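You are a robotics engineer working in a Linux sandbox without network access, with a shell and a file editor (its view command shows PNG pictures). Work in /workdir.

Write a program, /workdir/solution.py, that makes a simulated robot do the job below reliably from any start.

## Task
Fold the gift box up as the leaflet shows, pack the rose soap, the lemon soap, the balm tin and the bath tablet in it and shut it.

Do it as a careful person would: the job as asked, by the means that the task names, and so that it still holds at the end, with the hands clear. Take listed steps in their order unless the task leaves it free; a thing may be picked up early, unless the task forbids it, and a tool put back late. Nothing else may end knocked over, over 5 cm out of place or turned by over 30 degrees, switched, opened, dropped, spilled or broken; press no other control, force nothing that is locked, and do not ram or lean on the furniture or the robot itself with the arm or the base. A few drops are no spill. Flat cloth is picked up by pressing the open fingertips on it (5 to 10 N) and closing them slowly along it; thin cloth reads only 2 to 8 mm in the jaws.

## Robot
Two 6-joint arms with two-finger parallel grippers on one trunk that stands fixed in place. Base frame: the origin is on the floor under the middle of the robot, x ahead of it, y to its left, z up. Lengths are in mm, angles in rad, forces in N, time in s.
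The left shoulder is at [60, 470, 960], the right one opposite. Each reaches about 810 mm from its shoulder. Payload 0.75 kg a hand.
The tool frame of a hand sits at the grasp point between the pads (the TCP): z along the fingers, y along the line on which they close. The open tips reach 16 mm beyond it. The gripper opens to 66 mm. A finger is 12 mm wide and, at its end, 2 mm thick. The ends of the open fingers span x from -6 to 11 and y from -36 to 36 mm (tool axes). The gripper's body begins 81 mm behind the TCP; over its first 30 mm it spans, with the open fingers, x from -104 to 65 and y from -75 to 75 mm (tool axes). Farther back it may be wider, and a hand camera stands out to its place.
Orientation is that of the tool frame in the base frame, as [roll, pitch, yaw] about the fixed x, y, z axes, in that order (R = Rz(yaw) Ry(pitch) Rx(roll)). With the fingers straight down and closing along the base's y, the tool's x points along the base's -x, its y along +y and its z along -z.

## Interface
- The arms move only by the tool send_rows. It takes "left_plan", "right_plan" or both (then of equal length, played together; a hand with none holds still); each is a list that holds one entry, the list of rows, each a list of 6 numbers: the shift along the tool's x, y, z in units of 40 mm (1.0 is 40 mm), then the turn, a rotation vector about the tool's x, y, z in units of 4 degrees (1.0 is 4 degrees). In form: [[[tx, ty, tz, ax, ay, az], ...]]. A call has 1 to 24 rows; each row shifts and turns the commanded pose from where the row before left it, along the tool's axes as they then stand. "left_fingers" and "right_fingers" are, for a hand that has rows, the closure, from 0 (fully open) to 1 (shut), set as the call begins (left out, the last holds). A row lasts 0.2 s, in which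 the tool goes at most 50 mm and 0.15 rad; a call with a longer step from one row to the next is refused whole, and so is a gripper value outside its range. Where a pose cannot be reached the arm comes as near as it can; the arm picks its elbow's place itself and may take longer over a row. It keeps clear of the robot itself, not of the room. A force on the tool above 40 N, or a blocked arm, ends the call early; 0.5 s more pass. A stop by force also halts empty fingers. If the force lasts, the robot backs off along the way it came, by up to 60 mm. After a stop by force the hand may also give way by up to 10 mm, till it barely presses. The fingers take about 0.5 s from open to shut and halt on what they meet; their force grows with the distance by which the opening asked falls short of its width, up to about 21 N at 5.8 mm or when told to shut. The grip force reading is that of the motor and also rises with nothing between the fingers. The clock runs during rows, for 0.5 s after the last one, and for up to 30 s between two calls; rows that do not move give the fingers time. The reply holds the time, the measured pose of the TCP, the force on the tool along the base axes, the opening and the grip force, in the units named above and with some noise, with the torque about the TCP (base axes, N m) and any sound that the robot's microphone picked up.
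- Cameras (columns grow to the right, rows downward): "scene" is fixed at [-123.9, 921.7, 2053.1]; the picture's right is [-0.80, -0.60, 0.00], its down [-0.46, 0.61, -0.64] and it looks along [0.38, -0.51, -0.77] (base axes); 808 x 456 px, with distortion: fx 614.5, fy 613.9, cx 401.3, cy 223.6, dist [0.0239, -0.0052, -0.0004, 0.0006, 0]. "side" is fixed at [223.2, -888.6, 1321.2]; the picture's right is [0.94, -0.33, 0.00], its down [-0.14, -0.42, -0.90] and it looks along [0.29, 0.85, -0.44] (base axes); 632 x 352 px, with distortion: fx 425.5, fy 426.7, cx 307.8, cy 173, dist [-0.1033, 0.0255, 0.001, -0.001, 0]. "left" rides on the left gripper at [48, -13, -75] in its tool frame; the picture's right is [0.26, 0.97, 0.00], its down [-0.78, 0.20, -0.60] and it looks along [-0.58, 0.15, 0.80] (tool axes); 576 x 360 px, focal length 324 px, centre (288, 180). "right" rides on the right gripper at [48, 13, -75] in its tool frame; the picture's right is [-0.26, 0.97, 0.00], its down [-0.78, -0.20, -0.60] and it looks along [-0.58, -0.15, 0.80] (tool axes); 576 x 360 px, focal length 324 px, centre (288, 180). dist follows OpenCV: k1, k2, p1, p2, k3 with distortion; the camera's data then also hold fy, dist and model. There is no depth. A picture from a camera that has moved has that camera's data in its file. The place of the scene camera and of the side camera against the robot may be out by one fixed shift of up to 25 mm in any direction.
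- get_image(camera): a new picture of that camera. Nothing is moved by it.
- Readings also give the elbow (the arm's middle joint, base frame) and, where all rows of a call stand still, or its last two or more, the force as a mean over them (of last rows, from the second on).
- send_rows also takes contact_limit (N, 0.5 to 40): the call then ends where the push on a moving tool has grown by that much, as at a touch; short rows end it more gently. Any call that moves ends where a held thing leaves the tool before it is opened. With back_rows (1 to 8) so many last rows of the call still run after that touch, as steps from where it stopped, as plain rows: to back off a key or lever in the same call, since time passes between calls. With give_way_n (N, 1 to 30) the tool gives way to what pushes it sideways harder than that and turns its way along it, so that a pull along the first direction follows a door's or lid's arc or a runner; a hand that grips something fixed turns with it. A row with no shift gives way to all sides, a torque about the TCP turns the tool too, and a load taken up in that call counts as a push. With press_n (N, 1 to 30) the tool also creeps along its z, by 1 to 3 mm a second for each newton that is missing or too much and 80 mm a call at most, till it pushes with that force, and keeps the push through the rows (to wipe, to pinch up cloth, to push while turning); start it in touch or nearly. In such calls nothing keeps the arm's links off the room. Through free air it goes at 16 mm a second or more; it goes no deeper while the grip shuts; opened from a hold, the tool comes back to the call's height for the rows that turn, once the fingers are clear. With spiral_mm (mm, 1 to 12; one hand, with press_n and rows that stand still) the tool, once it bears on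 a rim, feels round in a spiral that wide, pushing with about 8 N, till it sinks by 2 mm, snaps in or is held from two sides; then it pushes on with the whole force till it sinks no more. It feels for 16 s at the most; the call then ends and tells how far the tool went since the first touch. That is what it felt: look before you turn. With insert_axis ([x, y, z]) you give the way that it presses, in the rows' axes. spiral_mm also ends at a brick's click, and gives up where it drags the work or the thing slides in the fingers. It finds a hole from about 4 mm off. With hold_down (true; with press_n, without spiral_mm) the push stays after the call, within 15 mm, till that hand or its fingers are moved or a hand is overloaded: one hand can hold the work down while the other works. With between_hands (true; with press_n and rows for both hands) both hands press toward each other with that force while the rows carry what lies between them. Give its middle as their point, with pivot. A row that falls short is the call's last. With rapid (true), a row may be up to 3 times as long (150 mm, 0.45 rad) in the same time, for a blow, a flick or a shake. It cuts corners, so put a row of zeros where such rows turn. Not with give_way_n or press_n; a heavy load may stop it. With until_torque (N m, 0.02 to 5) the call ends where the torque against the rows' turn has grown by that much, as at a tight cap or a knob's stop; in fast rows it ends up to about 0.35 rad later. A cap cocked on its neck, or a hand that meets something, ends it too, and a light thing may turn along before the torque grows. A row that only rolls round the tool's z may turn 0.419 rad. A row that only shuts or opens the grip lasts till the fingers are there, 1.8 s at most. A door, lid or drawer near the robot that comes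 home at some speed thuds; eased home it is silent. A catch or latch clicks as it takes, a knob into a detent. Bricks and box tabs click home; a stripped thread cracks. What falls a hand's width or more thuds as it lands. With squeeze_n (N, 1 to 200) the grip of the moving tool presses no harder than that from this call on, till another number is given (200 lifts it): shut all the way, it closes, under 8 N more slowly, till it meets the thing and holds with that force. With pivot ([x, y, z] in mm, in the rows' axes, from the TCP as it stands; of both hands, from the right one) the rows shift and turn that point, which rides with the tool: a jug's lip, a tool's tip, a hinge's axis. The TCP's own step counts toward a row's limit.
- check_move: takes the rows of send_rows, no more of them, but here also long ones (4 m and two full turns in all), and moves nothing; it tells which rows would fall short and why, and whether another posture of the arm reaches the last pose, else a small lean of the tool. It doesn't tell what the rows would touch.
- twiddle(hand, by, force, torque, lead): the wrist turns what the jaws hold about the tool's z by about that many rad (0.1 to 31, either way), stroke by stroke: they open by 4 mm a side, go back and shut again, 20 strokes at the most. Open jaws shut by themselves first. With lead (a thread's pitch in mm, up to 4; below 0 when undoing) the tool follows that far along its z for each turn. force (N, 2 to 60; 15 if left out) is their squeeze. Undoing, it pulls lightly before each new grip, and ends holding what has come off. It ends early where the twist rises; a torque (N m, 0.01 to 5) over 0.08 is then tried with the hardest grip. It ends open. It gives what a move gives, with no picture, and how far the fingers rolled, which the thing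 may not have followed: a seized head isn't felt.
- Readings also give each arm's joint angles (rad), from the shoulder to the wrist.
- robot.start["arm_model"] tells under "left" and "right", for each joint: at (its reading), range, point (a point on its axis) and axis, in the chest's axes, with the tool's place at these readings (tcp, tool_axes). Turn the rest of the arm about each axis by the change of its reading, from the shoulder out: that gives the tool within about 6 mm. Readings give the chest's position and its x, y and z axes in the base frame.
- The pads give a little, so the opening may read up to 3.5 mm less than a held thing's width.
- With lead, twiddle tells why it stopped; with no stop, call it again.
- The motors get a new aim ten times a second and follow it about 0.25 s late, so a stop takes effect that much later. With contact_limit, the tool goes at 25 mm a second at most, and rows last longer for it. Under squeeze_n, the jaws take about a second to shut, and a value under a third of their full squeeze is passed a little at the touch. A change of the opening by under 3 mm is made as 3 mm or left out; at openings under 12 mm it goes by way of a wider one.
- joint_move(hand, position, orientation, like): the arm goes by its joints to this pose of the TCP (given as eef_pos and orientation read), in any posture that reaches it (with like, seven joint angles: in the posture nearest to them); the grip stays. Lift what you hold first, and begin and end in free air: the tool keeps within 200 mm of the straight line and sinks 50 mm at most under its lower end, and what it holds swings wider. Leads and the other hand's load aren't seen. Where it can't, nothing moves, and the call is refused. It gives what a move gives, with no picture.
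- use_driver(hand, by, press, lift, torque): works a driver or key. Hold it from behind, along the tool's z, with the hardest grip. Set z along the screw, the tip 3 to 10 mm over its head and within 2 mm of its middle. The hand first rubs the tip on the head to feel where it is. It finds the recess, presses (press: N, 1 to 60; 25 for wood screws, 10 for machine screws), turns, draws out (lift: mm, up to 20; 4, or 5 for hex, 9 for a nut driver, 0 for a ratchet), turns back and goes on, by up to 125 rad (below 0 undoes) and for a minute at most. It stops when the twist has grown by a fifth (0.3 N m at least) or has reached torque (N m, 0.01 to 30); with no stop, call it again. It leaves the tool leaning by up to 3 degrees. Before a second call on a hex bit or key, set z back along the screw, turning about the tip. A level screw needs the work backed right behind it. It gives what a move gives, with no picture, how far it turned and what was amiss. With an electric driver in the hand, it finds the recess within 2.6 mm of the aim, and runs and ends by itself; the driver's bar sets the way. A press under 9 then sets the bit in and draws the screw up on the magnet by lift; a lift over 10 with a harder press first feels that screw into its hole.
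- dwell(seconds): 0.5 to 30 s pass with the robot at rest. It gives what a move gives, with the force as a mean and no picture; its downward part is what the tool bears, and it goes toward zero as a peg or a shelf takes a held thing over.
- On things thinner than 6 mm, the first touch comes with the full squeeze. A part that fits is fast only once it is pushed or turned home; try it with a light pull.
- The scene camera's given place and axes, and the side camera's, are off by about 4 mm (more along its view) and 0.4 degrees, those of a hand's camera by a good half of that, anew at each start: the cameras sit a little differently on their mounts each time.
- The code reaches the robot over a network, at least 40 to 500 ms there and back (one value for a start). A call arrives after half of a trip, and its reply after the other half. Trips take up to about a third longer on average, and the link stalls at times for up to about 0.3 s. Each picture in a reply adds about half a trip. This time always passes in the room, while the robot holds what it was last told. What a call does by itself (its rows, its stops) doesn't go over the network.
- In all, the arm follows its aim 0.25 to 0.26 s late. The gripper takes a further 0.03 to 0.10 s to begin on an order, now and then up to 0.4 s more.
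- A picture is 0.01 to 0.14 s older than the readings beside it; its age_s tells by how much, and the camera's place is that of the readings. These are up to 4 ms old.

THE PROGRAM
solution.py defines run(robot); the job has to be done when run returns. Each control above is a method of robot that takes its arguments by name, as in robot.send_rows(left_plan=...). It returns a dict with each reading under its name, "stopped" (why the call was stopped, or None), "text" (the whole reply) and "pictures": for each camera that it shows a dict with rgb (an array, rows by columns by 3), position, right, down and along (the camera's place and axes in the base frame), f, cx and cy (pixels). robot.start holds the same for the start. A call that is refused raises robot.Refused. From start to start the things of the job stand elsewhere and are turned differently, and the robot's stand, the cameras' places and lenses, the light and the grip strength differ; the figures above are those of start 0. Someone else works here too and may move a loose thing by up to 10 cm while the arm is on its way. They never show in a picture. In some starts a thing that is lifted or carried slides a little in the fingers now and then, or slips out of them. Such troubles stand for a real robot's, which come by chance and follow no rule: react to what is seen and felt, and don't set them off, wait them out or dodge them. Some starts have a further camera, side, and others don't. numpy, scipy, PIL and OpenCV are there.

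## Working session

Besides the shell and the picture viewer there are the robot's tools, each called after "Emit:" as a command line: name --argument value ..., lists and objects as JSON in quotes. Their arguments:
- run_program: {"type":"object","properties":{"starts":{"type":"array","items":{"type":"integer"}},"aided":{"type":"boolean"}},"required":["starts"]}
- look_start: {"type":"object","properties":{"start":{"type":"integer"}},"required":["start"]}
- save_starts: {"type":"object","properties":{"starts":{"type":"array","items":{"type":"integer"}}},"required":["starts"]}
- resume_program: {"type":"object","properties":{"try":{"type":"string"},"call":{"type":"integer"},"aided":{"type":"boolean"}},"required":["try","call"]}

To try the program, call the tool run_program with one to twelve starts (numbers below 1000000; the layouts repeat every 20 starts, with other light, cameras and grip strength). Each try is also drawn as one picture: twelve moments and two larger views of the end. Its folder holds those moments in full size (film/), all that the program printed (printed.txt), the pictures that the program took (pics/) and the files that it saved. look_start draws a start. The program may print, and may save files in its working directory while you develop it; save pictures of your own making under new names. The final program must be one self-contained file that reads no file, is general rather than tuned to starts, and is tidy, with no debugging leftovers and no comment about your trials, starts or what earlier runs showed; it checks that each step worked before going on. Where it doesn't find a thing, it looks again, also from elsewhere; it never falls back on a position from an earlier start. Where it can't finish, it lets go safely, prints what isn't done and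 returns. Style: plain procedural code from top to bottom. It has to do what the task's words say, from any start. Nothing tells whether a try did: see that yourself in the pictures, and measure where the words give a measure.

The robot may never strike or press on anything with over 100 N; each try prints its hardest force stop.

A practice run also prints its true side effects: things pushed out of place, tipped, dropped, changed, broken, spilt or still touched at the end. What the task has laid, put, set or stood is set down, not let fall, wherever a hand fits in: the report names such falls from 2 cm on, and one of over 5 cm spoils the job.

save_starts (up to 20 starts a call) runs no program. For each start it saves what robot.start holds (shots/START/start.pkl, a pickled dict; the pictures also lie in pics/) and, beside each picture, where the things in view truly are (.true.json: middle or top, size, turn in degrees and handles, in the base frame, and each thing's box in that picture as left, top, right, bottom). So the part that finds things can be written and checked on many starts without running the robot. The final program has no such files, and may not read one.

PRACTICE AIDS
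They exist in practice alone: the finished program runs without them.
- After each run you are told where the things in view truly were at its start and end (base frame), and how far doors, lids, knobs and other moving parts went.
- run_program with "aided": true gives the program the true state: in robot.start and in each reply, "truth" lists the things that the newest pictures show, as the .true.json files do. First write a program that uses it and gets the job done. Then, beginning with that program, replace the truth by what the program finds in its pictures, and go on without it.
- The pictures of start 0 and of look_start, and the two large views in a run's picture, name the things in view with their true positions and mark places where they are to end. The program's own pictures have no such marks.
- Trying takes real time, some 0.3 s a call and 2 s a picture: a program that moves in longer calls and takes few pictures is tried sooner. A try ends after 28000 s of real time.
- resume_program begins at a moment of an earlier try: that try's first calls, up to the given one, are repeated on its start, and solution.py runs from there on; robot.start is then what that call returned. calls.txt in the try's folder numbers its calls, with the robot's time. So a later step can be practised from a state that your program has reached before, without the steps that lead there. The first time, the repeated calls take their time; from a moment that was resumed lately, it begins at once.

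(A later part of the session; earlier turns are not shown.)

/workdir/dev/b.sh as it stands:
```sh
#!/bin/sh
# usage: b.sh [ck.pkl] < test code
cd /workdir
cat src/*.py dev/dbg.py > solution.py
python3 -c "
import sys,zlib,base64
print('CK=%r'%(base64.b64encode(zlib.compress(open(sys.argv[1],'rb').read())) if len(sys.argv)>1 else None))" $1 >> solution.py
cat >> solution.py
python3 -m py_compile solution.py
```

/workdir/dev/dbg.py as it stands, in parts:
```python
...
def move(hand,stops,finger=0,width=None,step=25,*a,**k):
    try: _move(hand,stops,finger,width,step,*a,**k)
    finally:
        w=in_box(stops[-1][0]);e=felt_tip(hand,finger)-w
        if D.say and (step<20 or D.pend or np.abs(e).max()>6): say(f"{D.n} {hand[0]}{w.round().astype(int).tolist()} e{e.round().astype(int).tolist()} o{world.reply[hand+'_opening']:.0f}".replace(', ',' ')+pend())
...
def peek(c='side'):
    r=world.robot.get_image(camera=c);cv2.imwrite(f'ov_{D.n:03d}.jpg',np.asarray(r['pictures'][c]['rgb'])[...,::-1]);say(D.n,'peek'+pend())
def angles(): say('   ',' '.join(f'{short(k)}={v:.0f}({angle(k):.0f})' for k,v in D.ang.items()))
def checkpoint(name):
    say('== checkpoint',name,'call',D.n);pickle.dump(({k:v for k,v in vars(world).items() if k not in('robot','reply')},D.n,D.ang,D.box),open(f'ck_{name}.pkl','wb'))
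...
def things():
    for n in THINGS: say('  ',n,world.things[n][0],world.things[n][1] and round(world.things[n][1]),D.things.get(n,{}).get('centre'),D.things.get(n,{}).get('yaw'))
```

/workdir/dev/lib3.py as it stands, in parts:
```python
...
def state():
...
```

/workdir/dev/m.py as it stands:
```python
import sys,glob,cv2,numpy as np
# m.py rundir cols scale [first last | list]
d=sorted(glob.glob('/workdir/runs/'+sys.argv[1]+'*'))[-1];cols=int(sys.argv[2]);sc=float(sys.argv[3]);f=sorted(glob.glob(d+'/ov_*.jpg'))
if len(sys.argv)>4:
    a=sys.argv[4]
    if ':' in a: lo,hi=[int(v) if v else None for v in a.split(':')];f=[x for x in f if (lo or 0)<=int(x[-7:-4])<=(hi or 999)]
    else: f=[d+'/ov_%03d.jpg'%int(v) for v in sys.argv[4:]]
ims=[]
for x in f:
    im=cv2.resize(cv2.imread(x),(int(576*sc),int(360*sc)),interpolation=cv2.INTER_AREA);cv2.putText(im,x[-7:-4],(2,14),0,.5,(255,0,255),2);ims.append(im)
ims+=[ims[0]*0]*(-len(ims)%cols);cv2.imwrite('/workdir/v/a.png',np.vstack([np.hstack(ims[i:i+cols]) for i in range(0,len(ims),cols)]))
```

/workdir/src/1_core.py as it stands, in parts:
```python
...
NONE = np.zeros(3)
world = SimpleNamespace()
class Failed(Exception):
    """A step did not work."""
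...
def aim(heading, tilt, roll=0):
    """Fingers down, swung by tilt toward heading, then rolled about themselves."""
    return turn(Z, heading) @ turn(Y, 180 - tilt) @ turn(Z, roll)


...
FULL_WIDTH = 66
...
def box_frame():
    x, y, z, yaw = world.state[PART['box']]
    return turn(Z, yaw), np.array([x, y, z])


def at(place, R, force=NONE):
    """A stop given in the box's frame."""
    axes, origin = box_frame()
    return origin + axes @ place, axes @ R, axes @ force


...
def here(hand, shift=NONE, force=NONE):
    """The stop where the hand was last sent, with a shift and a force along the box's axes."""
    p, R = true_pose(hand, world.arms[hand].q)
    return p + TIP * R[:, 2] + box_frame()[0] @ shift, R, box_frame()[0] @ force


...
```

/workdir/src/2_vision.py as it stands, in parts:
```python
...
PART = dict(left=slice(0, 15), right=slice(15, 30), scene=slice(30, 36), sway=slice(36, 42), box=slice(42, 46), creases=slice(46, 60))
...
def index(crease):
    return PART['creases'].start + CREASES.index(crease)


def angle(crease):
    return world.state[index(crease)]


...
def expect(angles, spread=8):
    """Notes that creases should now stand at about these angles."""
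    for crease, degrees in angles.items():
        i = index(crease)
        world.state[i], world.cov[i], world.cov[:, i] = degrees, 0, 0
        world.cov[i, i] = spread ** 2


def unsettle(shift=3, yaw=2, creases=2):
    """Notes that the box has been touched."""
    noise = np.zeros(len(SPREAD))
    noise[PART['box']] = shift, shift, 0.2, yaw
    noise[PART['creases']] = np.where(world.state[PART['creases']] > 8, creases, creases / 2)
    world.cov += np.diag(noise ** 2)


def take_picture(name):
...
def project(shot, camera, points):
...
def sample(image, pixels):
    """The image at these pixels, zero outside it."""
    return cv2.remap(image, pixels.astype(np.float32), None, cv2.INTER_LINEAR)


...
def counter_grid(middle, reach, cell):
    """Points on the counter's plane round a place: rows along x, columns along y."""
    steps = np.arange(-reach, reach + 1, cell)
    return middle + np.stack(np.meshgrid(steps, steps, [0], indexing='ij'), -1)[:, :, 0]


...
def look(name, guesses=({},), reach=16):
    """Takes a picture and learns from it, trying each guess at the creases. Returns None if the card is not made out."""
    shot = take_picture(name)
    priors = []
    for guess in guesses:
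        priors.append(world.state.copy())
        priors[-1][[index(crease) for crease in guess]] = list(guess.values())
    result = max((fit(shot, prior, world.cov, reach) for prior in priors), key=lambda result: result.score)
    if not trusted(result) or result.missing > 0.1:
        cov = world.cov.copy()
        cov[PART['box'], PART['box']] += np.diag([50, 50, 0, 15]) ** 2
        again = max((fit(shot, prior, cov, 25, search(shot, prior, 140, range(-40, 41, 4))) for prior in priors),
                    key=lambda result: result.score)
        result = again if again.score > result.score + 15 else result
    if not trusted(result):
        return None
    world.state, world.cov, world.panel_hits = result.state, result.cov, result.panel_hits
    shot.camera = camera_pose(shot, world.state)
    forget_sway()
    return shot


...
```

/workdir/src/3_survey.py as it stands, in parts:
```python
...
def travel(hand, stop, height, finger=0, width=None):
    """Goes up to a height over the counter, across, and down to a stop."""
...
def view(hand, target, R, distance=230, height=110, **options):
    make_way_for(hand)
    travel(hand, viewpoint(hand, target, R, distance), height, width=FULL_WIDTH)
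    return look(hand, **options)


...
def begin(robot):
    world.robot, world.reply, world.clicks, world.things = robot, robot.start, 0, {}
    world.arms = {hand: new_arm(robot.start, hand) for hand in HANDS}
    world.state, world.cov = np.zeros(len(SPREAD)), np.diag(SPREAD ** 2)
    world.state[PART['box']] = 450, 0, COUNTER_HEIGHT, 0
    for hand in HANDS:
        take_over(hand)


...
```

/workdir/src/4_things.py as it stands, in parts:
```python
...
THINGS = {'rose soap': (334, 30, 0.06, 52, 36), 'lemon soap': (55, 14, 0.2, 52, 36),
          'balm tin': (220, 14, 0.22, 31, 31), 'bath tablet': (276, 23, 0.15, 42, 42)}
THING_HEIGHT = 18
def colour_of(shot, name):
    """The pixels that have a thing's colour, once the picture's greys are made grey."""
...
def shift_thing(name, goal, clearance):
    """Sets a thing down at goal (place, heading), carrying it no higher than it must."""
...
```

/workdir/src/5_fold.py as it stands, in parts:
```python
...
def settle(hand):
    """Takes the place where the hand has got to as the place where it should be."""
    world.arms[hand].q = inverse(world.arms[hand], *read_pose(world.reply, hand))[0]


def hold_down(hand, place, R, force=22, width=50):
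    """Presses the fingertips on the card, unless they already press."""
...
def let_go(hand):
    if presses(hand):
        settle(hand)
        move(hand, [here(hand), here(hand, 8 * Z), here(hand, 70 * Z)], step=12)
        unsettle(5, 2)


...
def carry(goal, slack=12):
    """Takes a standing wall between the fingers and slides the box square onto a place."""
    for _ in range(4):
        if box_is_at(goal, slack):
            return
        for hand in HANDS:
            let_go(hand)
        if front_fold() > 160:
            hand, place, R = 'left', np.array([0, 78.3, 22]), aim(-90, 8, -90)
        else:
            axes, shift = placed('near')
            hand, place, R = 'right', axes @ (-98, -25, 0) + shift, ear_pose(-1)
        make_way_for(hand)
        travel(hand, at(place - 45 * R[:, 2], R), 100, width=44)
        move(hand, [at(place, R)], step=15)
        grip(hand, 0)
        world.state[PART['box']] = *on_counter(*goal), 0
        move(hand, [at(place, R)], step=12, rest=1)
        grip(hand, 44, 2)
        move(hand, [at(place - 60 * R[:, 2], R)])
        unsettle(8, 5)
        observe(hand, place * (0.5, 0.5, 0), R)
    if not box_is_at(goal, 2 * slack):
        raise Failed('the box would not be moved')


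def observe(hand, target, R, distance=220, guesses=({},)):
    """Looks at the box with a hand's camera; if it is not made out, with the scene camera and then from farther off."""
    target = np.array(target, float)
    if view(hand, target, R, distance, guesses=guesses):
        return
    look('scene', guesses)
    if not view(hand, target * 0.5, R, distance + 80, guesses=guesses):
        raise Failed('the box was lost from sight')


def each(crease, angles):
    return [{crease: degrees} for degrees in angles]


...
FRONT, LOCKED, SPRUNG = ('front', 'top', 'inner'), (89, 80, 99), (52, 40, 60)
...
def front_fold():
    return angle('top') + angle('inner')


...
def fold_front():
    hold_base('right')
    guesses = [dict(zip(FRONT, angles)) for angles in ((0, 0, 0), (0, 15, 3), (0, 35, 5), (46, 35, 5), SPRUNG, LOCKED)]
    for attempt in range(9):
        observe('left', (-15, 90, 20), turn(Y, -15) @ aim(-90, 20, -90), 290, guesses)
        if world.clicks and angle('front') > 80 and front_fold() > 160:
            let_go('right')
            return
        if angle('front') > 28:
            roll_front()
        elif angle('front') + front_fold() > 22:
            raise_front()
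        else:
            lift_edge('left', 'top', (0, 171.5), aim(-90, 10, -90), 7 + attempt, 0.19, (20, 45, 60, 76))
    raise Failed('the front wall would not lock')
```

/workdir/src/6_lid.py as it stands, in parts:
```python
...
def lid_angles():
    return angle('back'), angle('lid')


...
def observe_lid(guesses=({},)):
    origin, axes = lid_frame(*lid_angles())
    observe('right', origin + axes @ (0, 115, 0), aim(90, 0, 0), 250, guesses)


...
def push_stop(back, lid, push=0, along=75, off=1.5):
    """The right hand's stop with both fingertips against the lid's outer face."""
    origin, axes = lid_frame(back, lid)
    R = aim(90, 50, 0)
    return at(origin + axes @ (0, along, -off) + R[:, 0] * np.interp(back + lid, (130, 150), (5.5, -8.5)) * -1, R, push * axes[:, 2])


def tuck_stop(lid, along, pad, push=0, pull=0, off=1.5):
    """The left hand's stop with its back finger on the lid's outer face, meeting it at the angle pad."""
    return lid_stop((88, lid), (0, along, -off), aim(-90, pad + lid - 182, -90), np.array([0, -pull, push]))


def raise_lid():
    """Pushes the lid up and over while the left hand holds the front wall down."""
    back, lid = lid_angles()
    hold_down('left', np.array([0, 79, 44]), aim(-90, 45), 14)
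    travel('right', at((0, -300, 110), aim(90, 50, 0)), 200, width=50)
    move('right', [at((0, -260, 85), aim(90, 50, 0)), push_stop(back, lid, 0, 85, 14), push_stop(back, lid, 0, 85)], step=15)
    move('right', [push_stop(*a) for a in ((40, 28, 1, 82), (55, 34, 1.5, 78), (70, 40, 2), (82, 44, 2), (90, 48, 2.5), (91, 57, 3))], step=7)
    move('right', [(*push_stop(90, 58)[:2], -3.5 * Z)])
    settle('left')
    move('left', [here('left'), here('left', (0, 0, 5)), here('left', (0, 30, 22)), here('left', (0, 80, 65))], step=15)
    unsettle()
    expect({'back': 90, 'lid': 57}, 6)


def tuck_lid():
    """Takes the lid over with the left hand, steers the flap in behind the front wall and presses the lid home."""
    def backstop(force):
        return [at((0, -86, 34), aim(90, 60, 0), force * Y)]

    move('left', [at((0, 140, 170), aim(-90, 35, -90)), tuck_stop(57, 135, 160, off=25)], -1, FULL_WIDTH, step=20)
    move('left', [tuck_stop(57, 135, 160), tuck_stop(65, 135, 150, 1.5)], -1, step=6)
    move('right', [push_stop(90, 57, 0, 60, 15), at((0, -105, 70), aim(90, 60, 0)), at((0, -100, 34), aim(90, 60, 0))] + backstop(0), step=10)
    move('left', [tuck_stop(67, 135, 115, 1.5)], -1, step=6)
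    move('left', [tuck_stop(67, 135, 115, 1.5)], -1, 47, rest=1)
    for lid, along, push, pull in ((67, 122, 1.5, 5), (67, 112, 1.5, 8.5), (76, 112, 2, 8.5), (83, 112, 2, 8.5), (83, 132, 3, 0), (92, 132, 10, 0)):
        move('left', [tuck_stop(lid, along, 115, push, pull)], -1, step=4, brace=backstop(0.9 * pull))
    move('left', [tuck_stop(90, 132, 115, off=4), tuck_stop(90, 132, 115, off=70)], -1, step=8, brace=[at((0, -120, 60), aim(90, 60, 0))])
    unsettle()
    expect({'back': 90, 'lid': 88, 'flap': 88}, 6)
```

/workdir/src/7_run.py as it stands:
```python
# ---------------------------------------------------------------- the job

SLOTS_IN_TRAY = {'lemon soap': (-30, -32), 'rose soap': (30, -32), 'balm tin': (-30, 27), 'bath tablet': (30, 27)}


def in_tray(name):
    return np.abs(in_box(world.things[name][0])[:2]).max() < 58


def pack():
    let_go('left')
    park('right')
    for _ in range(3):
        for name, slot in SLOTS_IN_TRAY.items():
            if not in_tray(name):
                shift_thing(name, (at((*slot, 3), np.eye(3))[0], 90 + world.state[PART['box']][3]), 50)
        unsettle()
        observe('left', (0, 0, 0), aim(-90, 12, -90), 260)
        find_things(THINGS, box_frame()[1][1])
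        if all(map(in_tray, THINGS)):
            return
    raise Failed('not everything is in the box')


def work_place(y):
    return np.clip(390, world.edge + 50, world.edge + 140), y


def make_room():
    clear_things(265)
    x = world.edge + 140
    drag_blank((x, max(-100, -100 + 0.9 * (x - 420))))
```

View /workdir/v/a.png

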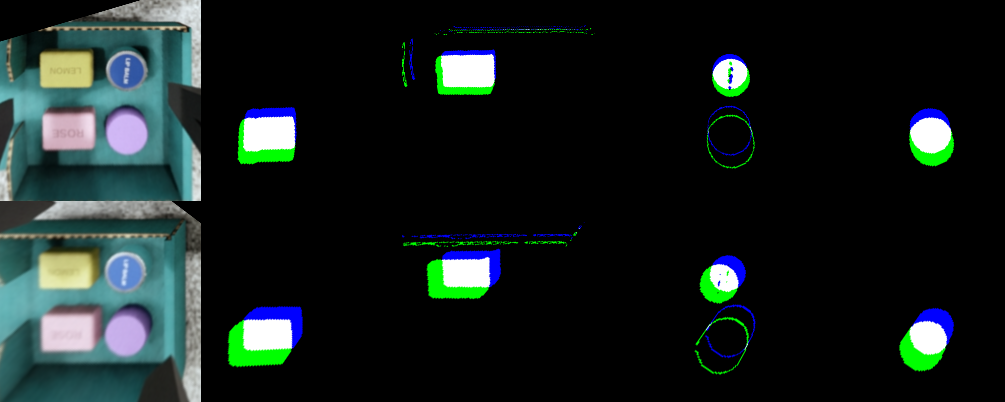

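```bash
cd /workdir; grep -n "def " dev/ops3.py; sed -n '/^def lidpush/,$p' dev/ops3.py | head -70; tail -c 3500 dev/ops3.py
```

```text
3:    def __init__(s,x,y,az,roll,L,name): s.x,s.y,s.az,s.roll,s.L,s.name=x,y,az,roll,L,name;s.fa=-1 if roll<0 else 1
4:    def P(s,u,z,v=0):
6:    def R(s,t): return BR(s.az,t,s.roll)
7:    def ang(s): return G['ang'].get(s.name,0)
8:def opened(h): G[h]['open']=G['r'][h+'_opening'];return G[h]['open']
9:def drag(h,dx,dy,at=(0,0),R=None,P=14):
14:def anchor(h,x,y,az,tilt=42,P=16,roll=0,w=0):
20:def other(h): return 'left' if h=='right' else 'right'
21:def held(h):
23:def leanR(c,tilt,lean,yaw=10):
26:def catch(h,c,v=0,tilt=6,lean=0,N=12,M=0.2,steps=(12,24,36,50),w=50,P=3,PA=22,R=None):
34:    def pt(t,on=1,out=0):
42:def sweep(h,c,v,du,z0,R,rb=30,steps=(90,130,145,155,163),Mend=0.7):
44:    def pt(t,on=1):
53:def side(h,c,v,v2,lean,**k):
55:def unanchor(h,to=None):
58:def ear(h,sx,sy,lean=22,z=12,wend=10):
60:    def Q(a,b,dz=0,t=0): return B(sx*(76.5-a),sy*(78.3+b),z+dz),Rot.from_rotvec(BV(0,sx,0)*np.radians(t)).as_matrix()@R0
71:def FQ(y,z,t,f=(0,0)): return B(0,y,z-4),FRONT.R(t),BV(0,*f)
72:def front1(h):
79:def chain(fw,phi,r=30,off=1.5):
82:def front2(h,r=30):
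84:    def Q(fw,phi,t,F,off=1.5):
98:def thing(n): return [x for x in G['r']['truth'] if x['name']==n][0]
99:def carry(h,to,yaw=0,lean=0):
105:def pack(h,name,sx,sy,lean=12):
114:def lidpt(b,l,r,off=1.5):
118:def LF(b,l):
121:def backwall(h):
126:    def pt(t,N=6,out=0):
130:    def Q(b,l,F,r=162,n=0):
137:def wing(h,s,b,l,end=110):
139:    def R(a): return BR(90,tilt,90-s*a)
140:    def R2(a): return BR(90,tilt,90-s*(a-180))
142:    def P(u,n,r=108): return o+M@[s*(72+u),r,n]
143:    def arc(a,rr=22): return P(rr*np.cos(np.radians(a)),rr*np.sin(np.radians(a))),R(a)
154:def flap(h,b=22,l=12,end=110,b0=28,l0=18,roll=90):
155:    def Q(b,l,a,r=12):
162:def crush(h,s,b,l,PA=22,r=108):
164:    def R2(a): return BR(90,tilt,90-s*(a-180))
167:    def Q(th,a,F,off=1.5,r=r):
170:    def A(F): return ([(pa,Ra,dn(PA)+BV(s*F,0,0))],0)
173:    def grip(c,n=4,**k):
180:def grip(h,w,n=4,**k):
182:def RQ(b,l,r=75,off=1.5,F=0,t=50):
185:def raise_lid(b0=26,l0=22):
193:def LQ(l,r,pad,off=1.5,F=(0,0),b=88):
196:def tuck():
8):
    o,M=LF(b,l);tilt=90-b-l;an=other(h);pa,Ra=held(an)
    def R2(a): return BR(90,tilt,90-s*(a-180))
    fa=1 if R2(180)[:,1]@M[:,2]>0 else -1
    e=lambda a:np.array([np.cos(np.radians(a)),np.sin(np.radians(a))])
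    def Q(th,a,F,off=1.5,r=r):
        u,n=29*e(th)+off*e(th-90)-8*e(a);f=F*e(th+90)
        return o+M@[s*(72+u),r,n],R2(a),M@[s*f[0],0,0]
    def A(F): return ([(pa,Ra,dn(PA)+BV(s*F,0,0))],0)
    move({h:([Q(56,118,0,14,200),Q(56,118,0,14)],fa)},w={h:66},step=15)
    move({h:([Q(*a) for a in ((56,118,0),(70,118,3),(85,118,5),(100,118,6),(118,122,6))],fa),an:A(5)},step=5)
    def grip(c,n=4,**k):
        r_=G['r']=G['robot'].send_rows(**{h+'_plan':[[[0]*6]*n],h+'_fingers':c},**k);G['n']+=1;G[h]['open']=66*(1-c);print(r_[h+'_opening'],r_[h+'_wrist_force'],state())
    grip(1,5,squeeze_n=10)
    move({h:([(o+M@[s*(72-30),r,2],R2(150)),(o+M@[s*(72-25),r,2],R2(178))],0),an:A(0)},step=5,still=1)
    grip(1,3,squeeze_n=200)
    look('side');p,R=held(h)
    go(h,p,R,w=30,still=1);go(h,p+M@[0,205-r,0],R);look('side');angles()
def grip(h,w,n=4,**k):
    r=G['r']=G['robot'].send_rows(**{h+'_plan':[[[0]*6]*n],h+'_fingers':float(1-w/66)},**k);G['n']+=1;G[h]['open']=w;print(r[h+'_opening'],r[h+'_wrist_force'],state())
def RQ(b,l,r=75,off=1.5,F=0,t=50):
    p,n=lidpt(b,l,r,off);c=np.interp(b+l,(130,150),(1,0));a=np.radians(t);d=np.array([np.cos(a),np.sin(a)])
    return B(0,*(p-c*5.5*d+(1-c)*8.5*d)),BR(90,t,0),BV(0,*(n*F))
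def raise_lid(b0=26,l0=22):
    RL=BR(-90,45,0)
    go('left',B(0,90,90),RL,w=50,say=False);move({'left':([(B(0,79,52),RL),(B(0,79,42),RL,dn(14))],0)},step=8)
    go('right',B(0,-300,150),BR(90,50,0),w=50,say=False)
    move({'right':([(B(0,-260,85),None),RQ(b0,l0,85,14),RQ(b0,l0,85)],0)},step=15)
    move({'right':([RQ(40,28,82,F=1),RQ(55,34,78,F=1.5),RQ(70,40,F=2)],0)},step=8);look('side');angles()
    move({'right':([RQ(82,44,F=2),RQ(90,48,F=2.5)],0)},step=6);look('side');angles()
    move({'right':([RQ(91,57,F=3)],0)},step=6);look('side');angles()
def LQ(l,r,pad,off=1.5,F=(0,0),b=88):
    p,n=lidpt(b,l,r,off);e=180-b-l;t=np.array([-n[1],n[0]])
    return B(0,p[0],p[1]-4),BR(-90,pad-90-e,-90),BV(0,*(n*F[0]+t*F[1]))
def tuck():
    h='left'
    go('right',*RQ(90,58)[:2],dn(3.5),say=False)
    move({h:([(B(0,79,46),None),(B(0,110,65),None),(B(0,160,110),None)],0)},step=15);look('side');angles();sync()
    move({h:([(B(0,140,170),None),LQ(57,135,160,25)],-1)},w={h:66},step=20)
    move({h:([LQ(57,135,160),LQ(65,135,150,F=(1.5,0))],-1)},step=6);look('side');angles()
    R=BR(90,60,0)
    move({'right':([RQ(90,57,60,15),(B(0,-105,70),R),(B(0,-100,34),R),(B(0,-86,34),R)],0)},step=10);look('side');angles();checkpoint('handover')
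    move({h:([LQ(67,135,115,F=(1.5,0))],-1)},step=6);go(h,*LQ(67,135,115,F=(1.5,0)),finger=-1,w=47,still=1);look('side');angles()
    for r,F in ((122,5),(110,9),(102,12)):
        move({h:([LQ(67,r,115,F=(1.5,-F))],-1),'right':([(B(0,-86,34),R,BV(0,F*.9,F*.2))],0)},step=4);angles()
    look('side')
    for l in (76,83):
        move({h:([LQ(l,102,115,F=(2,-11))],-1),'right':([(B(0,-86,34),R,BV(0,10,0))],0)},step=4);look('side');angles()
    checkpoint('in')
    move({h:([LQ(83,115,115,F=(2,-4)),LQ(83,132,115,F=(3,0))],-1),'right':([(B(0,-86,34),R,BV(0,2,0))],0)},step=4);look('side');angles()
    move({h:([LQ(92,132,115,F=(10,0))],-1)},step=4,still=1);look('side');angles()
    move({h:([LQ(90,132,115,4),LQ(90,132,115,70)],-1),'right':([(B(0,-120,60),R)],0)},step=8,still=3);look('side');angles()
```

```bash
cd /workdir; python3 - <<'E'
s=open('src/6_lid.py').read()
s=s.replace("(5.5, -8.5)) * -1, R","(5.5, -8.5)), R")
open('src/6_lid.py','w').write(s)
s=open('src/5_fold.py').read()
old=s[s.index("    if view(hand, target, R, distance, guesses=guesses):"):s.index("def each(")]
new='''    shot = view(hand, target, R, distance, guesses=guesses)
    if not shot:
        look('scene', guesses)
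        shot = view(hand, target * 0.5, R, distance + 80, guesses=guesses)
    if not shot:
        raise Failed('the box was lost from sight')
    return shot


'''
s=s.replace(old,new)
s=s.replace("""        if world.clicks and angle('front') > 80 and front_fold() > 160:
""","""        if world.clicks and angle('front') > 80 and front_fold() > 160:
            world.locked = dict(zip(FRONT, LOCKED))
""").replace("        if front_fold() > 160:\n            hand, place","        if world.locked:\n            hand, place")
open('src/5_fold.py','w').write(s)
s=open('src/2_vision.py').read()
s=s.replace("""    shot = take_picture(name)
    priors = []
""","""    shot, priors = take_picture(name), []
    expect(world.locked, 1)
""")
open('src/2_vision.py','w').write(s)
s=open('src/3_survey.py').read()
s=s.replace("world.robot, world.reply, world.clicks, world.things = robot, robot.start, 0, {}","world.robot, world.reply, world.clicks, world.things, world.locked = robot, robot.start, 0, {}, {}")
open('src/3_survey.py','w').write(s)
s=open('src/7_run.py').read()
old=s[s.index('def in_tray'):s.index('def work_place')]
new='''def seen_in_tray(shot, name):
    """The points (x, y) of the tray, a square millimetre each, at which a thing's top shows."""
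    axes, origin = box_frame()
    grid = counter_grid((3 + THING_HEIGHT) * Z, 72, 1)
    mask = sample(colour_of(shot, name), project(shot, shot.camera, origin + grid @ axes.T)) > 0.5
    return grid[cv2.morphologyEx(np.uint8(mask), cv2.MORPH_OPEN, np.ones((5, 5))) > 0][:, :2]


def free_slot(name, taken):
    """The place nearest to a thing's own slot that leaves room for it and the fingers."""
    half = np.array([THINGS[name][4] / 2 + 12, max(THINGS[name][3], 42) / 2 + 2])
    slots = counter_grid(NONE, 40, 2)[..., :2].reshape(-1, 2)
    slots = slots[np.abs(slots[:, 0]) <= 34]
    return min(slots, key=lambda slot: (np.abs(taken - slot) < half).all(1).sum() + np.linalg.norm(slot - SLOTS_IN_TRAY[name]))


def pack():
    let_go('left')
    for _ in range(9):
        unsettle(1, 1)
        shot = observe('left', NONE, aim(-90, 8, -90), 250)
        packed = {name: seen_in_tray(shot, name) for name in SLOTS_IN_TRAY}
        loose = [name for name in packed if len(packed[name]) < 0.25 * THINGS[name][3] * THINGS[name][4]]
        if not loose:
            return
        slot = free_slot(loose[0], np.vstack(list(packed.values())))
        shift_thing(loose[0], (at((*slot, 3), np.eye(3))[0], 90 + world.state[PART['box']][3]), 50)
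    raise Failed('not everything is in the box')


'''
open('src/7_run.py','w').write(s.replace(old,new))
E
sh dev/b.sh runs/085_start5/ck_C.pkl <<'E'
def test(robot):
    world.locked=dict(zip(FRONT, LOCKED));D.say=0
    pack();things();D.say=1
    checkpoint('packed')
    observe_lid();angles()
    raise_lid();peek();angles();checkpoint('raised')
    tuck_lid();peek();angles()
E
```

```text
(no output)
```

Emit:
resume_program --try "085_start5" --call 321 --aided true

```text
start 5: the program ran to its end; ended at 874 s after 66 calls; force stops 0; side effects: none; picture: runs/086_start5/film.png
truly, at the start (base frame, mm): gift box middle [410.0, -100.0, 839.0], turned 180.0 degrees; rose soap middle [441.0, 216.0, 847.0], turned -105.0 degrees; gift box inside top [410.0, -102.0, 841.0], turned 180.0 degrees; lemon soap middle [341.0, 139.0, 847.0], turned -80.0 degrees; balm tin middle [426.0, 142.0, 847.0], turned -7.0 degrees; bath tablet middle [355.0, 224.0, 847.0], turned -4.0 degrees; gift box right front ear middle [312.0, 5.0, 839.0], turned to -0.0 degrees (shut 90.0, open 0.0); gift box right side middle [312.0, -100.0, 839.0], turned to 0.0 degrees (shut 90.0, open 0.0); gift box front wall middle [410.0, 3.0, 839.0], turned to -0.0 degrees (shut 90.0, open 0.0); gift box wall top middle [410.0, 28.0, 839.0], turned to 0.0 degrees (shut 90.0, open 0.0); gift box inner wall middle [410.0, 52.0, 839.0], turned to 0.0 degrees (shut 90.0, open 0.0); gift box right back ear middle [312.0, -203.0, 839.0], turned to 0.0 degrees (shut 90.0, open 0.0); UV steriliser start button middle [543.0, 300.0, 868.0], slid to -0.0 (shut 0.0, open 2.0); gift box back wall middle [410.0, -204.0, 839.0], turned to -0.0 degrees (shut 90.0, open 0.0);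 gift box left front ear middle [508.0, 5.0, 839.0], turned to -0.0 degrees (shut 90.0, open 0.0); gift box left side middle [508.0, -100.0, 839.0], turned to 0.0 degrees (shut 90.0, open 0.0)
truly, at the end (base frame, mm): gift box middle [389.0, 56.0, 839.0], turned -179.0 degrees; rose soap middle [419.0, 26.0, 850.0], turned -89.0 degrees; gift box inside top [390.0, 55.0, 841.0], turned -179.0 degrees; lemon soap middle [360.0, 23.0, 850.0], turned -89.0 degrees; balm tin middle [357.0, 83.0, 850.0], turned -5.0 degrees; bath tablet middle [420.0, 86.0, 850.0], turned -3.0 degrees; gift box lid flap middle [388.0, 126.0, 892.0], turned to 90.1 degrees (shut 90.0, open 0.0); gift box back wall middle [391.0, -27.0, 861.0], turned to 86.1 degrees (shut 90.0, open 0.0); gift box wall top middle [388.0, 135.0, 883.0], turned to 83.5 degrees (shut 90.0, open 0.0); gift box left back ear middle [444.0, -21.0, 861.0], turned to 89.2 degrees (shut 90.0, open 0.0); gift box right back ear middle [339.0, -23.0, 861.0], turned to 89.2 degrees (shut 90.0, open 0.0); gift box lid middle [390.0, 47.0, 895.0], turned to 84.1 degrees (shut 90.0, open 0.0); gift box inner wall middle [388.0, 131.0, 862.0], turned to 95.5 degrees (shut 90.0, open 0.0); gift box front wall middle [388.0, 138.0, 861.0], turned to 89.3 degrees (shut 90.0, open 0.0); gift box right front ear middle [338.0, 134.0, 862.0], turned to 89.5 degrees (shut 90.0, open 0.0); gift box left lid wing middle [462.0, 55.0, 880.0], turned to 89.2 degrees (shut 90.0, open 0.0)
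truly, parts that move: gift box right front ear turns from 90 (shut) to 0 (open) degrees: -0 at the start, -0 to 91.1 on the way, 89.5 at the end; gift box right side turns from 90 (shut) to 0 (open) degrees: 0 at the start, 0 to 88.8 on the way, 88.7 at the end; gift box front wall turns from 90 (shut) to 0 (open) degrees: -0 at the start, -0 to 90.8 on the way, 89.3 at the end; gift box wall top turns from 90 (shut) to 0 (open) degrees: 0 at the start, 0 to 84.3 on the way, 83.5 at the end; gift box inner wall turns from 90 (shut) to 0 (open) degrees: 0 at the start, 0 to 96.6 on the way, 95.5 at the end; gift box right back ear turns from 90 (shut) to 0 (open) degrees: 0 at the start, 0 to 90 on the way, 89.2 at the end; UV steriliser start button slides from 0 (shut) to 2 (open) mm: -0 at the start, -0 to -0 on the way, -0 at the end; gift box back wall turns from 90 (shut) to 0 (open) degrees: -0 at the start, -0 to 90.6 on the way, 86.1 at the end
```

```bash
cd /workdir; cat $(ls -d runs/* | tail -1)/out.txt
```

```text
323 LOOK left n1 hits155 0.67 m0.02 s[-9] [389.6  39.  838.    0.4] back=19/16 box(392,41 y0 t0) top=84 nfe=90 near=89 inner=96 front=89 nbe=87 far=89 fbe=87 back=16 nw=91
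332 LOOK left n1 hits154 0.66 m0.07 s[-78] [389.5  39.4 837.8   0.4] 
341 LOOK left n2 hits156 0.68 m0.11 s[-129, -129] [389.5  39.5 837.6   0.4]  lid=19 fw=91
350 LOOK left n2 hits152 0.68 m0.11 s[-151, -154] [388.3  41.4 837.5   1.9] top=80/84 box(389,44 y2 t0)
360 LOOK left n2 hits154 0.67 m0.14 s[-188, -191] [388.8  42.1 837.3   1.5] 
   rose soap [419.7   7.6 840.8] 90 [420.0, 15.0, 850.0] -89.0
   lemon soap [359.8   6.8 841. ] 90 [361.0, 11.0, 850.0] -89.0
   balm tin [359.4  65.3 840.6] None [357.0, 70.0, 850.0] -5.0
   bath tablet [417.4  68.4 840.5] None [420.0, 74.0, 850.0] -3.0
== checkpoint packed call 360
363 LOOK right n2 hits358 0.96 m0.11 s[218, 217] [387.7  42.1 837.3   1.4] 
    near=88(88) nbe=87(88) nfe=91(87) far=88(90) fbe=87(87) ffe=91(87) inner=96(99) top=83(80) front=89(89) flap=51(49) lid=19(20) back=15(15) nw=91(91) fw=91(92)
366 l[0 71 52] e[1 1 2] o50
368 r[0 -198 56] e[1 1 -2] o50 lid=21 back=22
370 r[0 -13 91] e[-1 2 -5] o50 lid=47 back=73 lid=64 back=91
371 r[0 -14 91] e[-1 3 -7] o50
372 l[1 152 119] e[1 2 -3] o50 lid=66 flap=44 nbe=90 fbe=90
373 peek
    near=88(88) nbe=90(88) nfe=91(87) far=88(90) fbe=90(87) ffe=91(87) inner=96(99) top=83(80) front=89(89) flap=44(49) lid=66(57) back=91(90) nw=91(91) fw=91(92)
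== checkpoint raised call 373
375 l[0 13 143] e[2 1 -1] o66 flap=47
376 l[0 37 107] e[1 3 -4] o66 lid=74
377 r[0 -86 34] e[1 2 -1] o50
378 l[0 39 103] e[2 2 -2] o66 lid=66
380 l[0 27 98] e[1 1 -3] o47 box(390,52 y2 t0) back=88 flap=85
381 l[0 18 93] e[-2 0 -4] o48 box(387,56 y2 t0) back=84 flap=116 lid=72
382 l[0 24 77] e[-2 -1 -2] o48 flap=120 lid=79
383 l[0 27 64] e[-2 -1 -3] o48 back=86 lid=86
384 l[0 47 67] e[0 2 -4] o47 box(387,60 y1 t0) flap=92
385 l[0 49 46] e[0 4 21] o46 front=91
386 l[0 46 119] e[1 2 0] o47 box(389,56 y1 t0) lid=84
387 peek
    near=88(88) nbe=90(88) nfe=91(87) far=88(90) fbe=90(87) ffe=91(87) inner=96(99) top=83(80) front=91(89) flap=92(88) lid=84(88) back=86(90) nw=91(91) fw=91(92)
```

```bash
cd /workdir; ls runs/086_start5 runs/086_start5/film | tr '\n' ' '; python3 -c "
import cv2,numpy as np
a=[cv2.resize(cv2.imread(f'runs/086_start5/ov_{n}.jpg')[80:300,120:420],None,fx=2,fy=2) for n in (373,387)]
cv2.imwrite('v/a.png',np.hstack(a))"
```

```text
runs/086_start5: calls.txt ck_packed.pkl ck_raised.pkl film film.png out.txt ov_323.jpg ov_332.jpg ov_341.jpg ov_350.jpg ov_360.jpg ov_363.jpg ov_373.jpg ov_387.jpg pics printed.txt shots.pkl solution.py  runs/086_start5/film: 00_545s.png 01_577s.png 02_607s.png 03_607s.png 04_644s.png 05_679s.png 06_717s.png 07_759s.png 08_800s.png 09_800s.png 10_842s.png 11_874s.png 
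```

View /workdir/v/a.png

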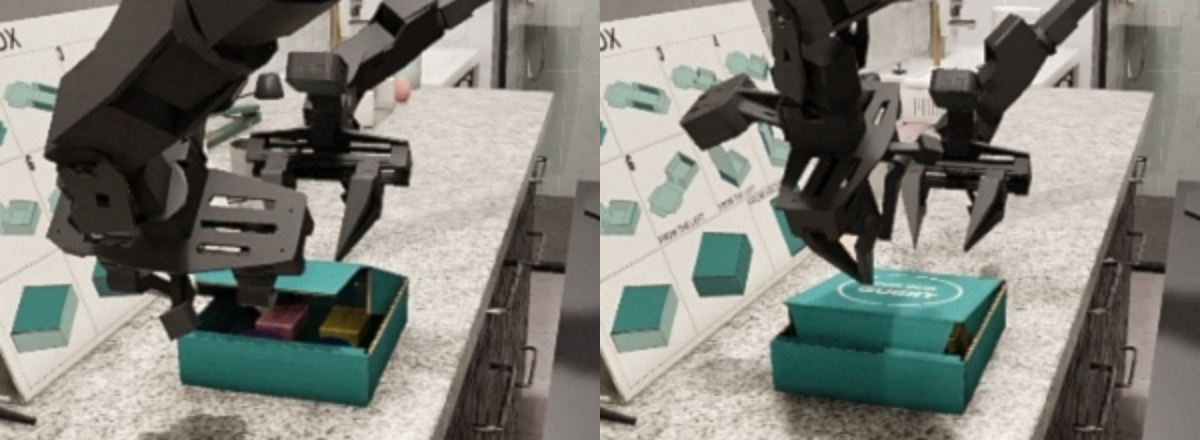

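```bash
cd /workdir; python3 - <<'E'
s=open('src/6_lid.py').read()
old=s[s.index('def raise_lid'):]
new='''def raise_lid():
    """Pushes the lid up and over while the left hand holds the front wall down."""
    back, lid = lid_angles()
    hold_down('left', np.array([0, 79, 44]), aim(-90, 45), 14)
    travel('right', at((0, -300, 110), aim(90, 50, 0)), 230, width=50)
    move('right', [at((0, -260, 85), aim(90, 50, 0)), push_stop(back, lid, 0, 85, 14), push_stop(back, lid, 0, 85)], step=15)
    way = ((40, 28, 1, 82), (55, 34, 1.5, 78), (70, 40, 2, 75), (82, 44, 2, 75), (90, 48, 2.5, 75), (91, 55, 3, 75))
    move('right', [push_stop(max(b, back), max(l, min(lid, 55)), push, along) for b, l, push, along in way], step=7)
    move('right', [(*push_stop(90, 56)[:2], -3.5 * Z)])
    settle('left')
    move('left', [here('left'), here('left', (0, 0, 5)), here('left', (0, 30, 22)), here('left', (0, 80, 65))], step=15)


def tuck_lid():
    """Takes the lid over with the left hand, steers the flap in behind the front wall and presses the lid down."""
    def backstop(force):
        return [at((0, -86, 34), aim(90, 60, 0), force * Y)]

    move('left', [at((0, 140, 170), aim(-90, 35, -90)), tuck_stop(57, 135, 160, off=25)], -1, FULL_WIDTH, step=20)
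    move('left', [tuck_stop(57, 135, 160), tuck_stop(65, 135, 150, 1.5)], -1, step=6)
    move('right', [push_stop(90, 57, 0, 60, 15), at((0, -105, 70), aim(90, 60, 0)), at((0, -100, 34), aim(90, 60, 0))] + backstop(0), step=10)
    move('left', [tuck_stop(67, 135, 115, 1.5)], -1, step=6)
    move('left', [tuck_stop(67, 135, 115, 1.5)], -1, 47, rest=1)
    for lid, along, push, pull in ((67, 122, 1.5, 5), (67, 110, 1.5, 9), (76, 110, 2, 9), (85, 110, 2.5, 9)):
        move('left', [tuck_stop(lid, along, 115, push, pull)], -1, step=4, brace=backstop(0.65 * pull))
    move('left', [tuck_stop(85, 125, 105, 3)], -1, FULL_WIDTH, step=4, brace=backstop(0))
    move('left', [tuck_stop(92, 130, 100, 10)], -1, step=4, rest=1)
    move('left', [tuck_stop(90, 130, 100, off=4), tuck_stop(90, 130, 100, off=70)], -1, step=8, brace=[at((0, -125, 60), aim(90, 60, 0))])
    unsettle(8, 3)


def press_lid():
    hold_down('left', np.array([0, 55, 46]), aim(-90, 10), 14)
    let_go('left')


def shut():
    states = [dict(back=88, lid=lid, flap=89) for lid in (90, 84)] + [dict(back=b, lid=l, flap=55) for b, l in ((45, 40), (15, 20))]
    observe_lid()
    for _ in range(5):
        if sum(lid_angles()) < 160:
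            raise_lid()
            tuck_lid()
        else:
            press_lid()
        expect(states[0], 6)
        observe('left', (0, 40, 40), aim(-90, 10), 260, states)
        if sum(lid_angles()) > 176 and angle('flap') > 80:
            return
    raise Failed('the lid would not stay shut')


'''
open('src/6_lid.py','w').write(s.replace(old,new))
E
sh dev/b.sh runs/086_start5/ck_packed.pkl <<'E'
def test(robot):
    shut();peek();angles()
E
```

```text
(no output)
```

Emit:
resume_program --try "086_start5" --call 360 --aided true

```text
start 5: the program ran to its end; ended at 893 s after 35 calls; force stops 0; side effects: none; picture: runs/087_start5/film.png
truly, at the start (base frame, mm): gift box middle [410.0, -100.0, 839.0], turned 180.0 degrees; rose soap middle [441.0, 216.0, 847.0], turned -105.0 degrees; gift box inside top [410.0, -102.0, 841.0], turned 180.0 degrees; lemon soap middle [341.0, 139.0, 847.0], turned -80.0 degrees; balm tin middle [426.0, 142.0, 847.0], turned -7.0 degrees; bath tablet middle [355.0, 224.0, 847.0], turned -4.0 degrees; gift box right front ear middle [312.0, 5.0, 839.0], turned to -0.0 degrees (shut 90.0, open 0.0); gift box right side middle [312.0, -100.0, 839.0], turned to 0.0 degrees (shut 90.0, open 0.0); gift box front wall middle [410.0, 3.0, 839.0], turned to -0.0 degrees (shut 90.0, open 0.0); gift box wall top middle [410.0, 28.0, 839.0], turned to 0.0 degrees (shut 90.0, open 0.0); gift box inner wall middle [410.0, 52.0, 839.0], turned to 0.0 degrees (shut 90.0, open 0.0); gift box right back ear middle [312.0, -203.0, 839.0], turned to 0.0 degrees (shut 90.0, open 0.0); UV steriliser start button middle [543.0, 300.0, 868.0], slid to -0.0 (shut 0.0, open 2.0); gift box back wall middle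 [410.0, -204.0, 839.0], turned to -0.0 degrees (shut 90.0, open 0.0); gift box left front ear middle [508.0, 5.0, 839.0], turned to -0.0 degrees (shut 90.0, open 0.0); gift box left side middle [508.0, -100.0, 839.0], turned to 0.0 degrees (shut 90.0, open 0.0)
truly, at the end (base frame, mm): gift box inside top [382.0, 71.0, 841.0], turned -179.0 degrees; gift box wall top middle [381.0, 152.0, 883.0], turned to 83.8 degrees (shut 90.0, open 0.0); gift box front wall middle [381.0, 155.0, 861.0], turned to 89.3 degrees (shut 90.0, open 0.0); gift box inner wall middle [381.0, 148.0, 862.0], turned to 95.2 degrees (shut 90.0, open 0.0); gift box lid middle [382.0, 67.0, 879.0], turned to 94.2 degrees (shut 90.0, open 0.0); gift box right side middle [306.0, 72.0, 861.0], turned to 89.5 degrees (shut 90.0, open 0.0); gift box right lid wing middle [310.0, 68.0, 863.0], turned to 89.9 degrees (shut 90.0, open 0.0); gift box left lid wing middle [455.0, 71.0, 863.0], turned to 89.5 degrees (shut 90.0, open 0.0); gift box left side middle [459.0, 75.0, 861.0], turned to 89.5 degrees (shut 90.0, open 0.0); UV steriliser start button middle [548.0, 299.0, 868.0], slid to -0.0 (shut 0.0, open 2.0); gift box back wall middle [384.0, -9.0, 861.0], turned to 88.3 degrees (shut 90.0, open 0.0); UV steriliser lid middle [602.0, 370.0, 905.0], turned to -0.0 degrees (shut 0.0, open 105.0); make-up drawer middle [450.0, 227.0, 703.0], slid to 0.0 (shut 0.0, open 360.0); make-up brush middle [624.0, 215.0, 849.0], turned -90.0 degrees; UV steriliser middle [603.0, 370.0, 868.0], turned -89.0 degrees; wax pot's bail middle [575.0, -430.0, 899.0], turned to -0.0 degrees (shut 0.0, open 180.0)
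truly, parts that move: gift box right front ear turns from 90 (shut) to 0 (open) degrees: -0 at the start, -0 to 89.5 on the way, 89.5 at the end; gift box right side turns from 90 (shut) to 0 (open) degrees: 0 at the start, 0 to 89.5 on the way, 89.5 at the end; gift box front wall turns from 90 (shut) to 0 (open) degrees: -0 at the start, -0 to 89.3 on the way, 89.3 at the end; gift box wall top turns from 90 (shut) to 0 (open) degrees: 0 at the start, 0 to 83.8 on the way, 83.8 at the end; gift box inner wall turns from 90 (shut) to 0 (open) degrees: 0 at the start, 0 to 95.5 on the way, 95.2 at the end; gift box right back ear turns from 90 (shut) to 0 (open) degrees: 0 at the start, 0 to 90 on the way, 89.2 at the end; UV steriliser start button slides from 0 (shut) to 2 (open) mm: -0 at the start, -0 to -0 on the way, -0 at the end; gift box back wall turns from 90 (shut) to 0 (open) degrees: -0 at the start, -0 to 90.6 on the way, 88.3 at the end
```

```bash
cd /workdir; cat $(ls -d runs/* | tail -1)/out.txt; python3 dev/m.py 087 2 1 -2:
```

```text
361 l[-109 391 233] e[-1 2 -2] o66 box(390,45 y1 t0) near=89 top=84 nfe=90 nbe=87 inner=96 front=89 far=89 fbe=87 back=15 nw=91
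363 LOOK right n2 hits361 0.97 m0.10 s[227, 225] [387.7  42.1 837.3   1.4] 
366 l[0 71 52] e[1 1 2] o50
368 r[0 -198 56] e[1 1 -2] o50 lid=21
370 r[0 -16 92] e[-1 1 -4] o50 lid=46 back=74 lid=61 back=91
372 l[0 152 119] e[0 2 -2] o50 fbe=90 nbe=90
374 l[0 13 143] e[3 4 -2] o66 lid=64 flap=67
375 l[0 37 107] e[2 4 -5] o66 flap=51 lid=66
376 r[0 -86 34] e[1 2 -1] o50
377 l[0 39 103] e[2 2 -2] o66
379 l[0 27 98] e[1 0 -3] o47 box(389,49 y2 t0) flap=81
380 l[0 16 93] e[-2 -1 -5] o48 back=87 flap=114 lid=70
381 l[0 22 76] e[-2 -3 -2] o48 box(387,50 y2 t0) lid=80
382 l[0 26 60] e[-5 -3 -4] o48 box(384,49 y2 t0) lid=88
383 l[0 41 61] e[-5 -2 -4] o66 box(382,73 y1 t0) flap=90 lid=87
384 l[0 47 46] e[-4 -5 14] o65
385 l[0 44 119] e[0 0 0] o66
389 LOOK left n8 hits193 0.89 m0.06 s[68, 68, -241] [379.   70.1 837.6   1.4] top=80/84 inner=99/95
391 l[0 44 48] e[-1 1 -6] o50 flap=86 lid=94
392 l[-1 46 112] e[-1 -1 0] o50
394 LOOK left n4 hits272 0.89 m0.07 s[139, 94, -305] [377.7  70.5 838.    1.1] top=80/84 inner=99/95 nfe=86/90 lid=86/94
395 peek
    near=88(92) nbe=90(88) nfe=91(86) far=88(90) fbe=90(87) ffe=91(87) inner=96(99) top=83(80) front=89(89) flap=86(89) lid=94(86) back=87(92) nw=91(91) fw=91(92)
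```

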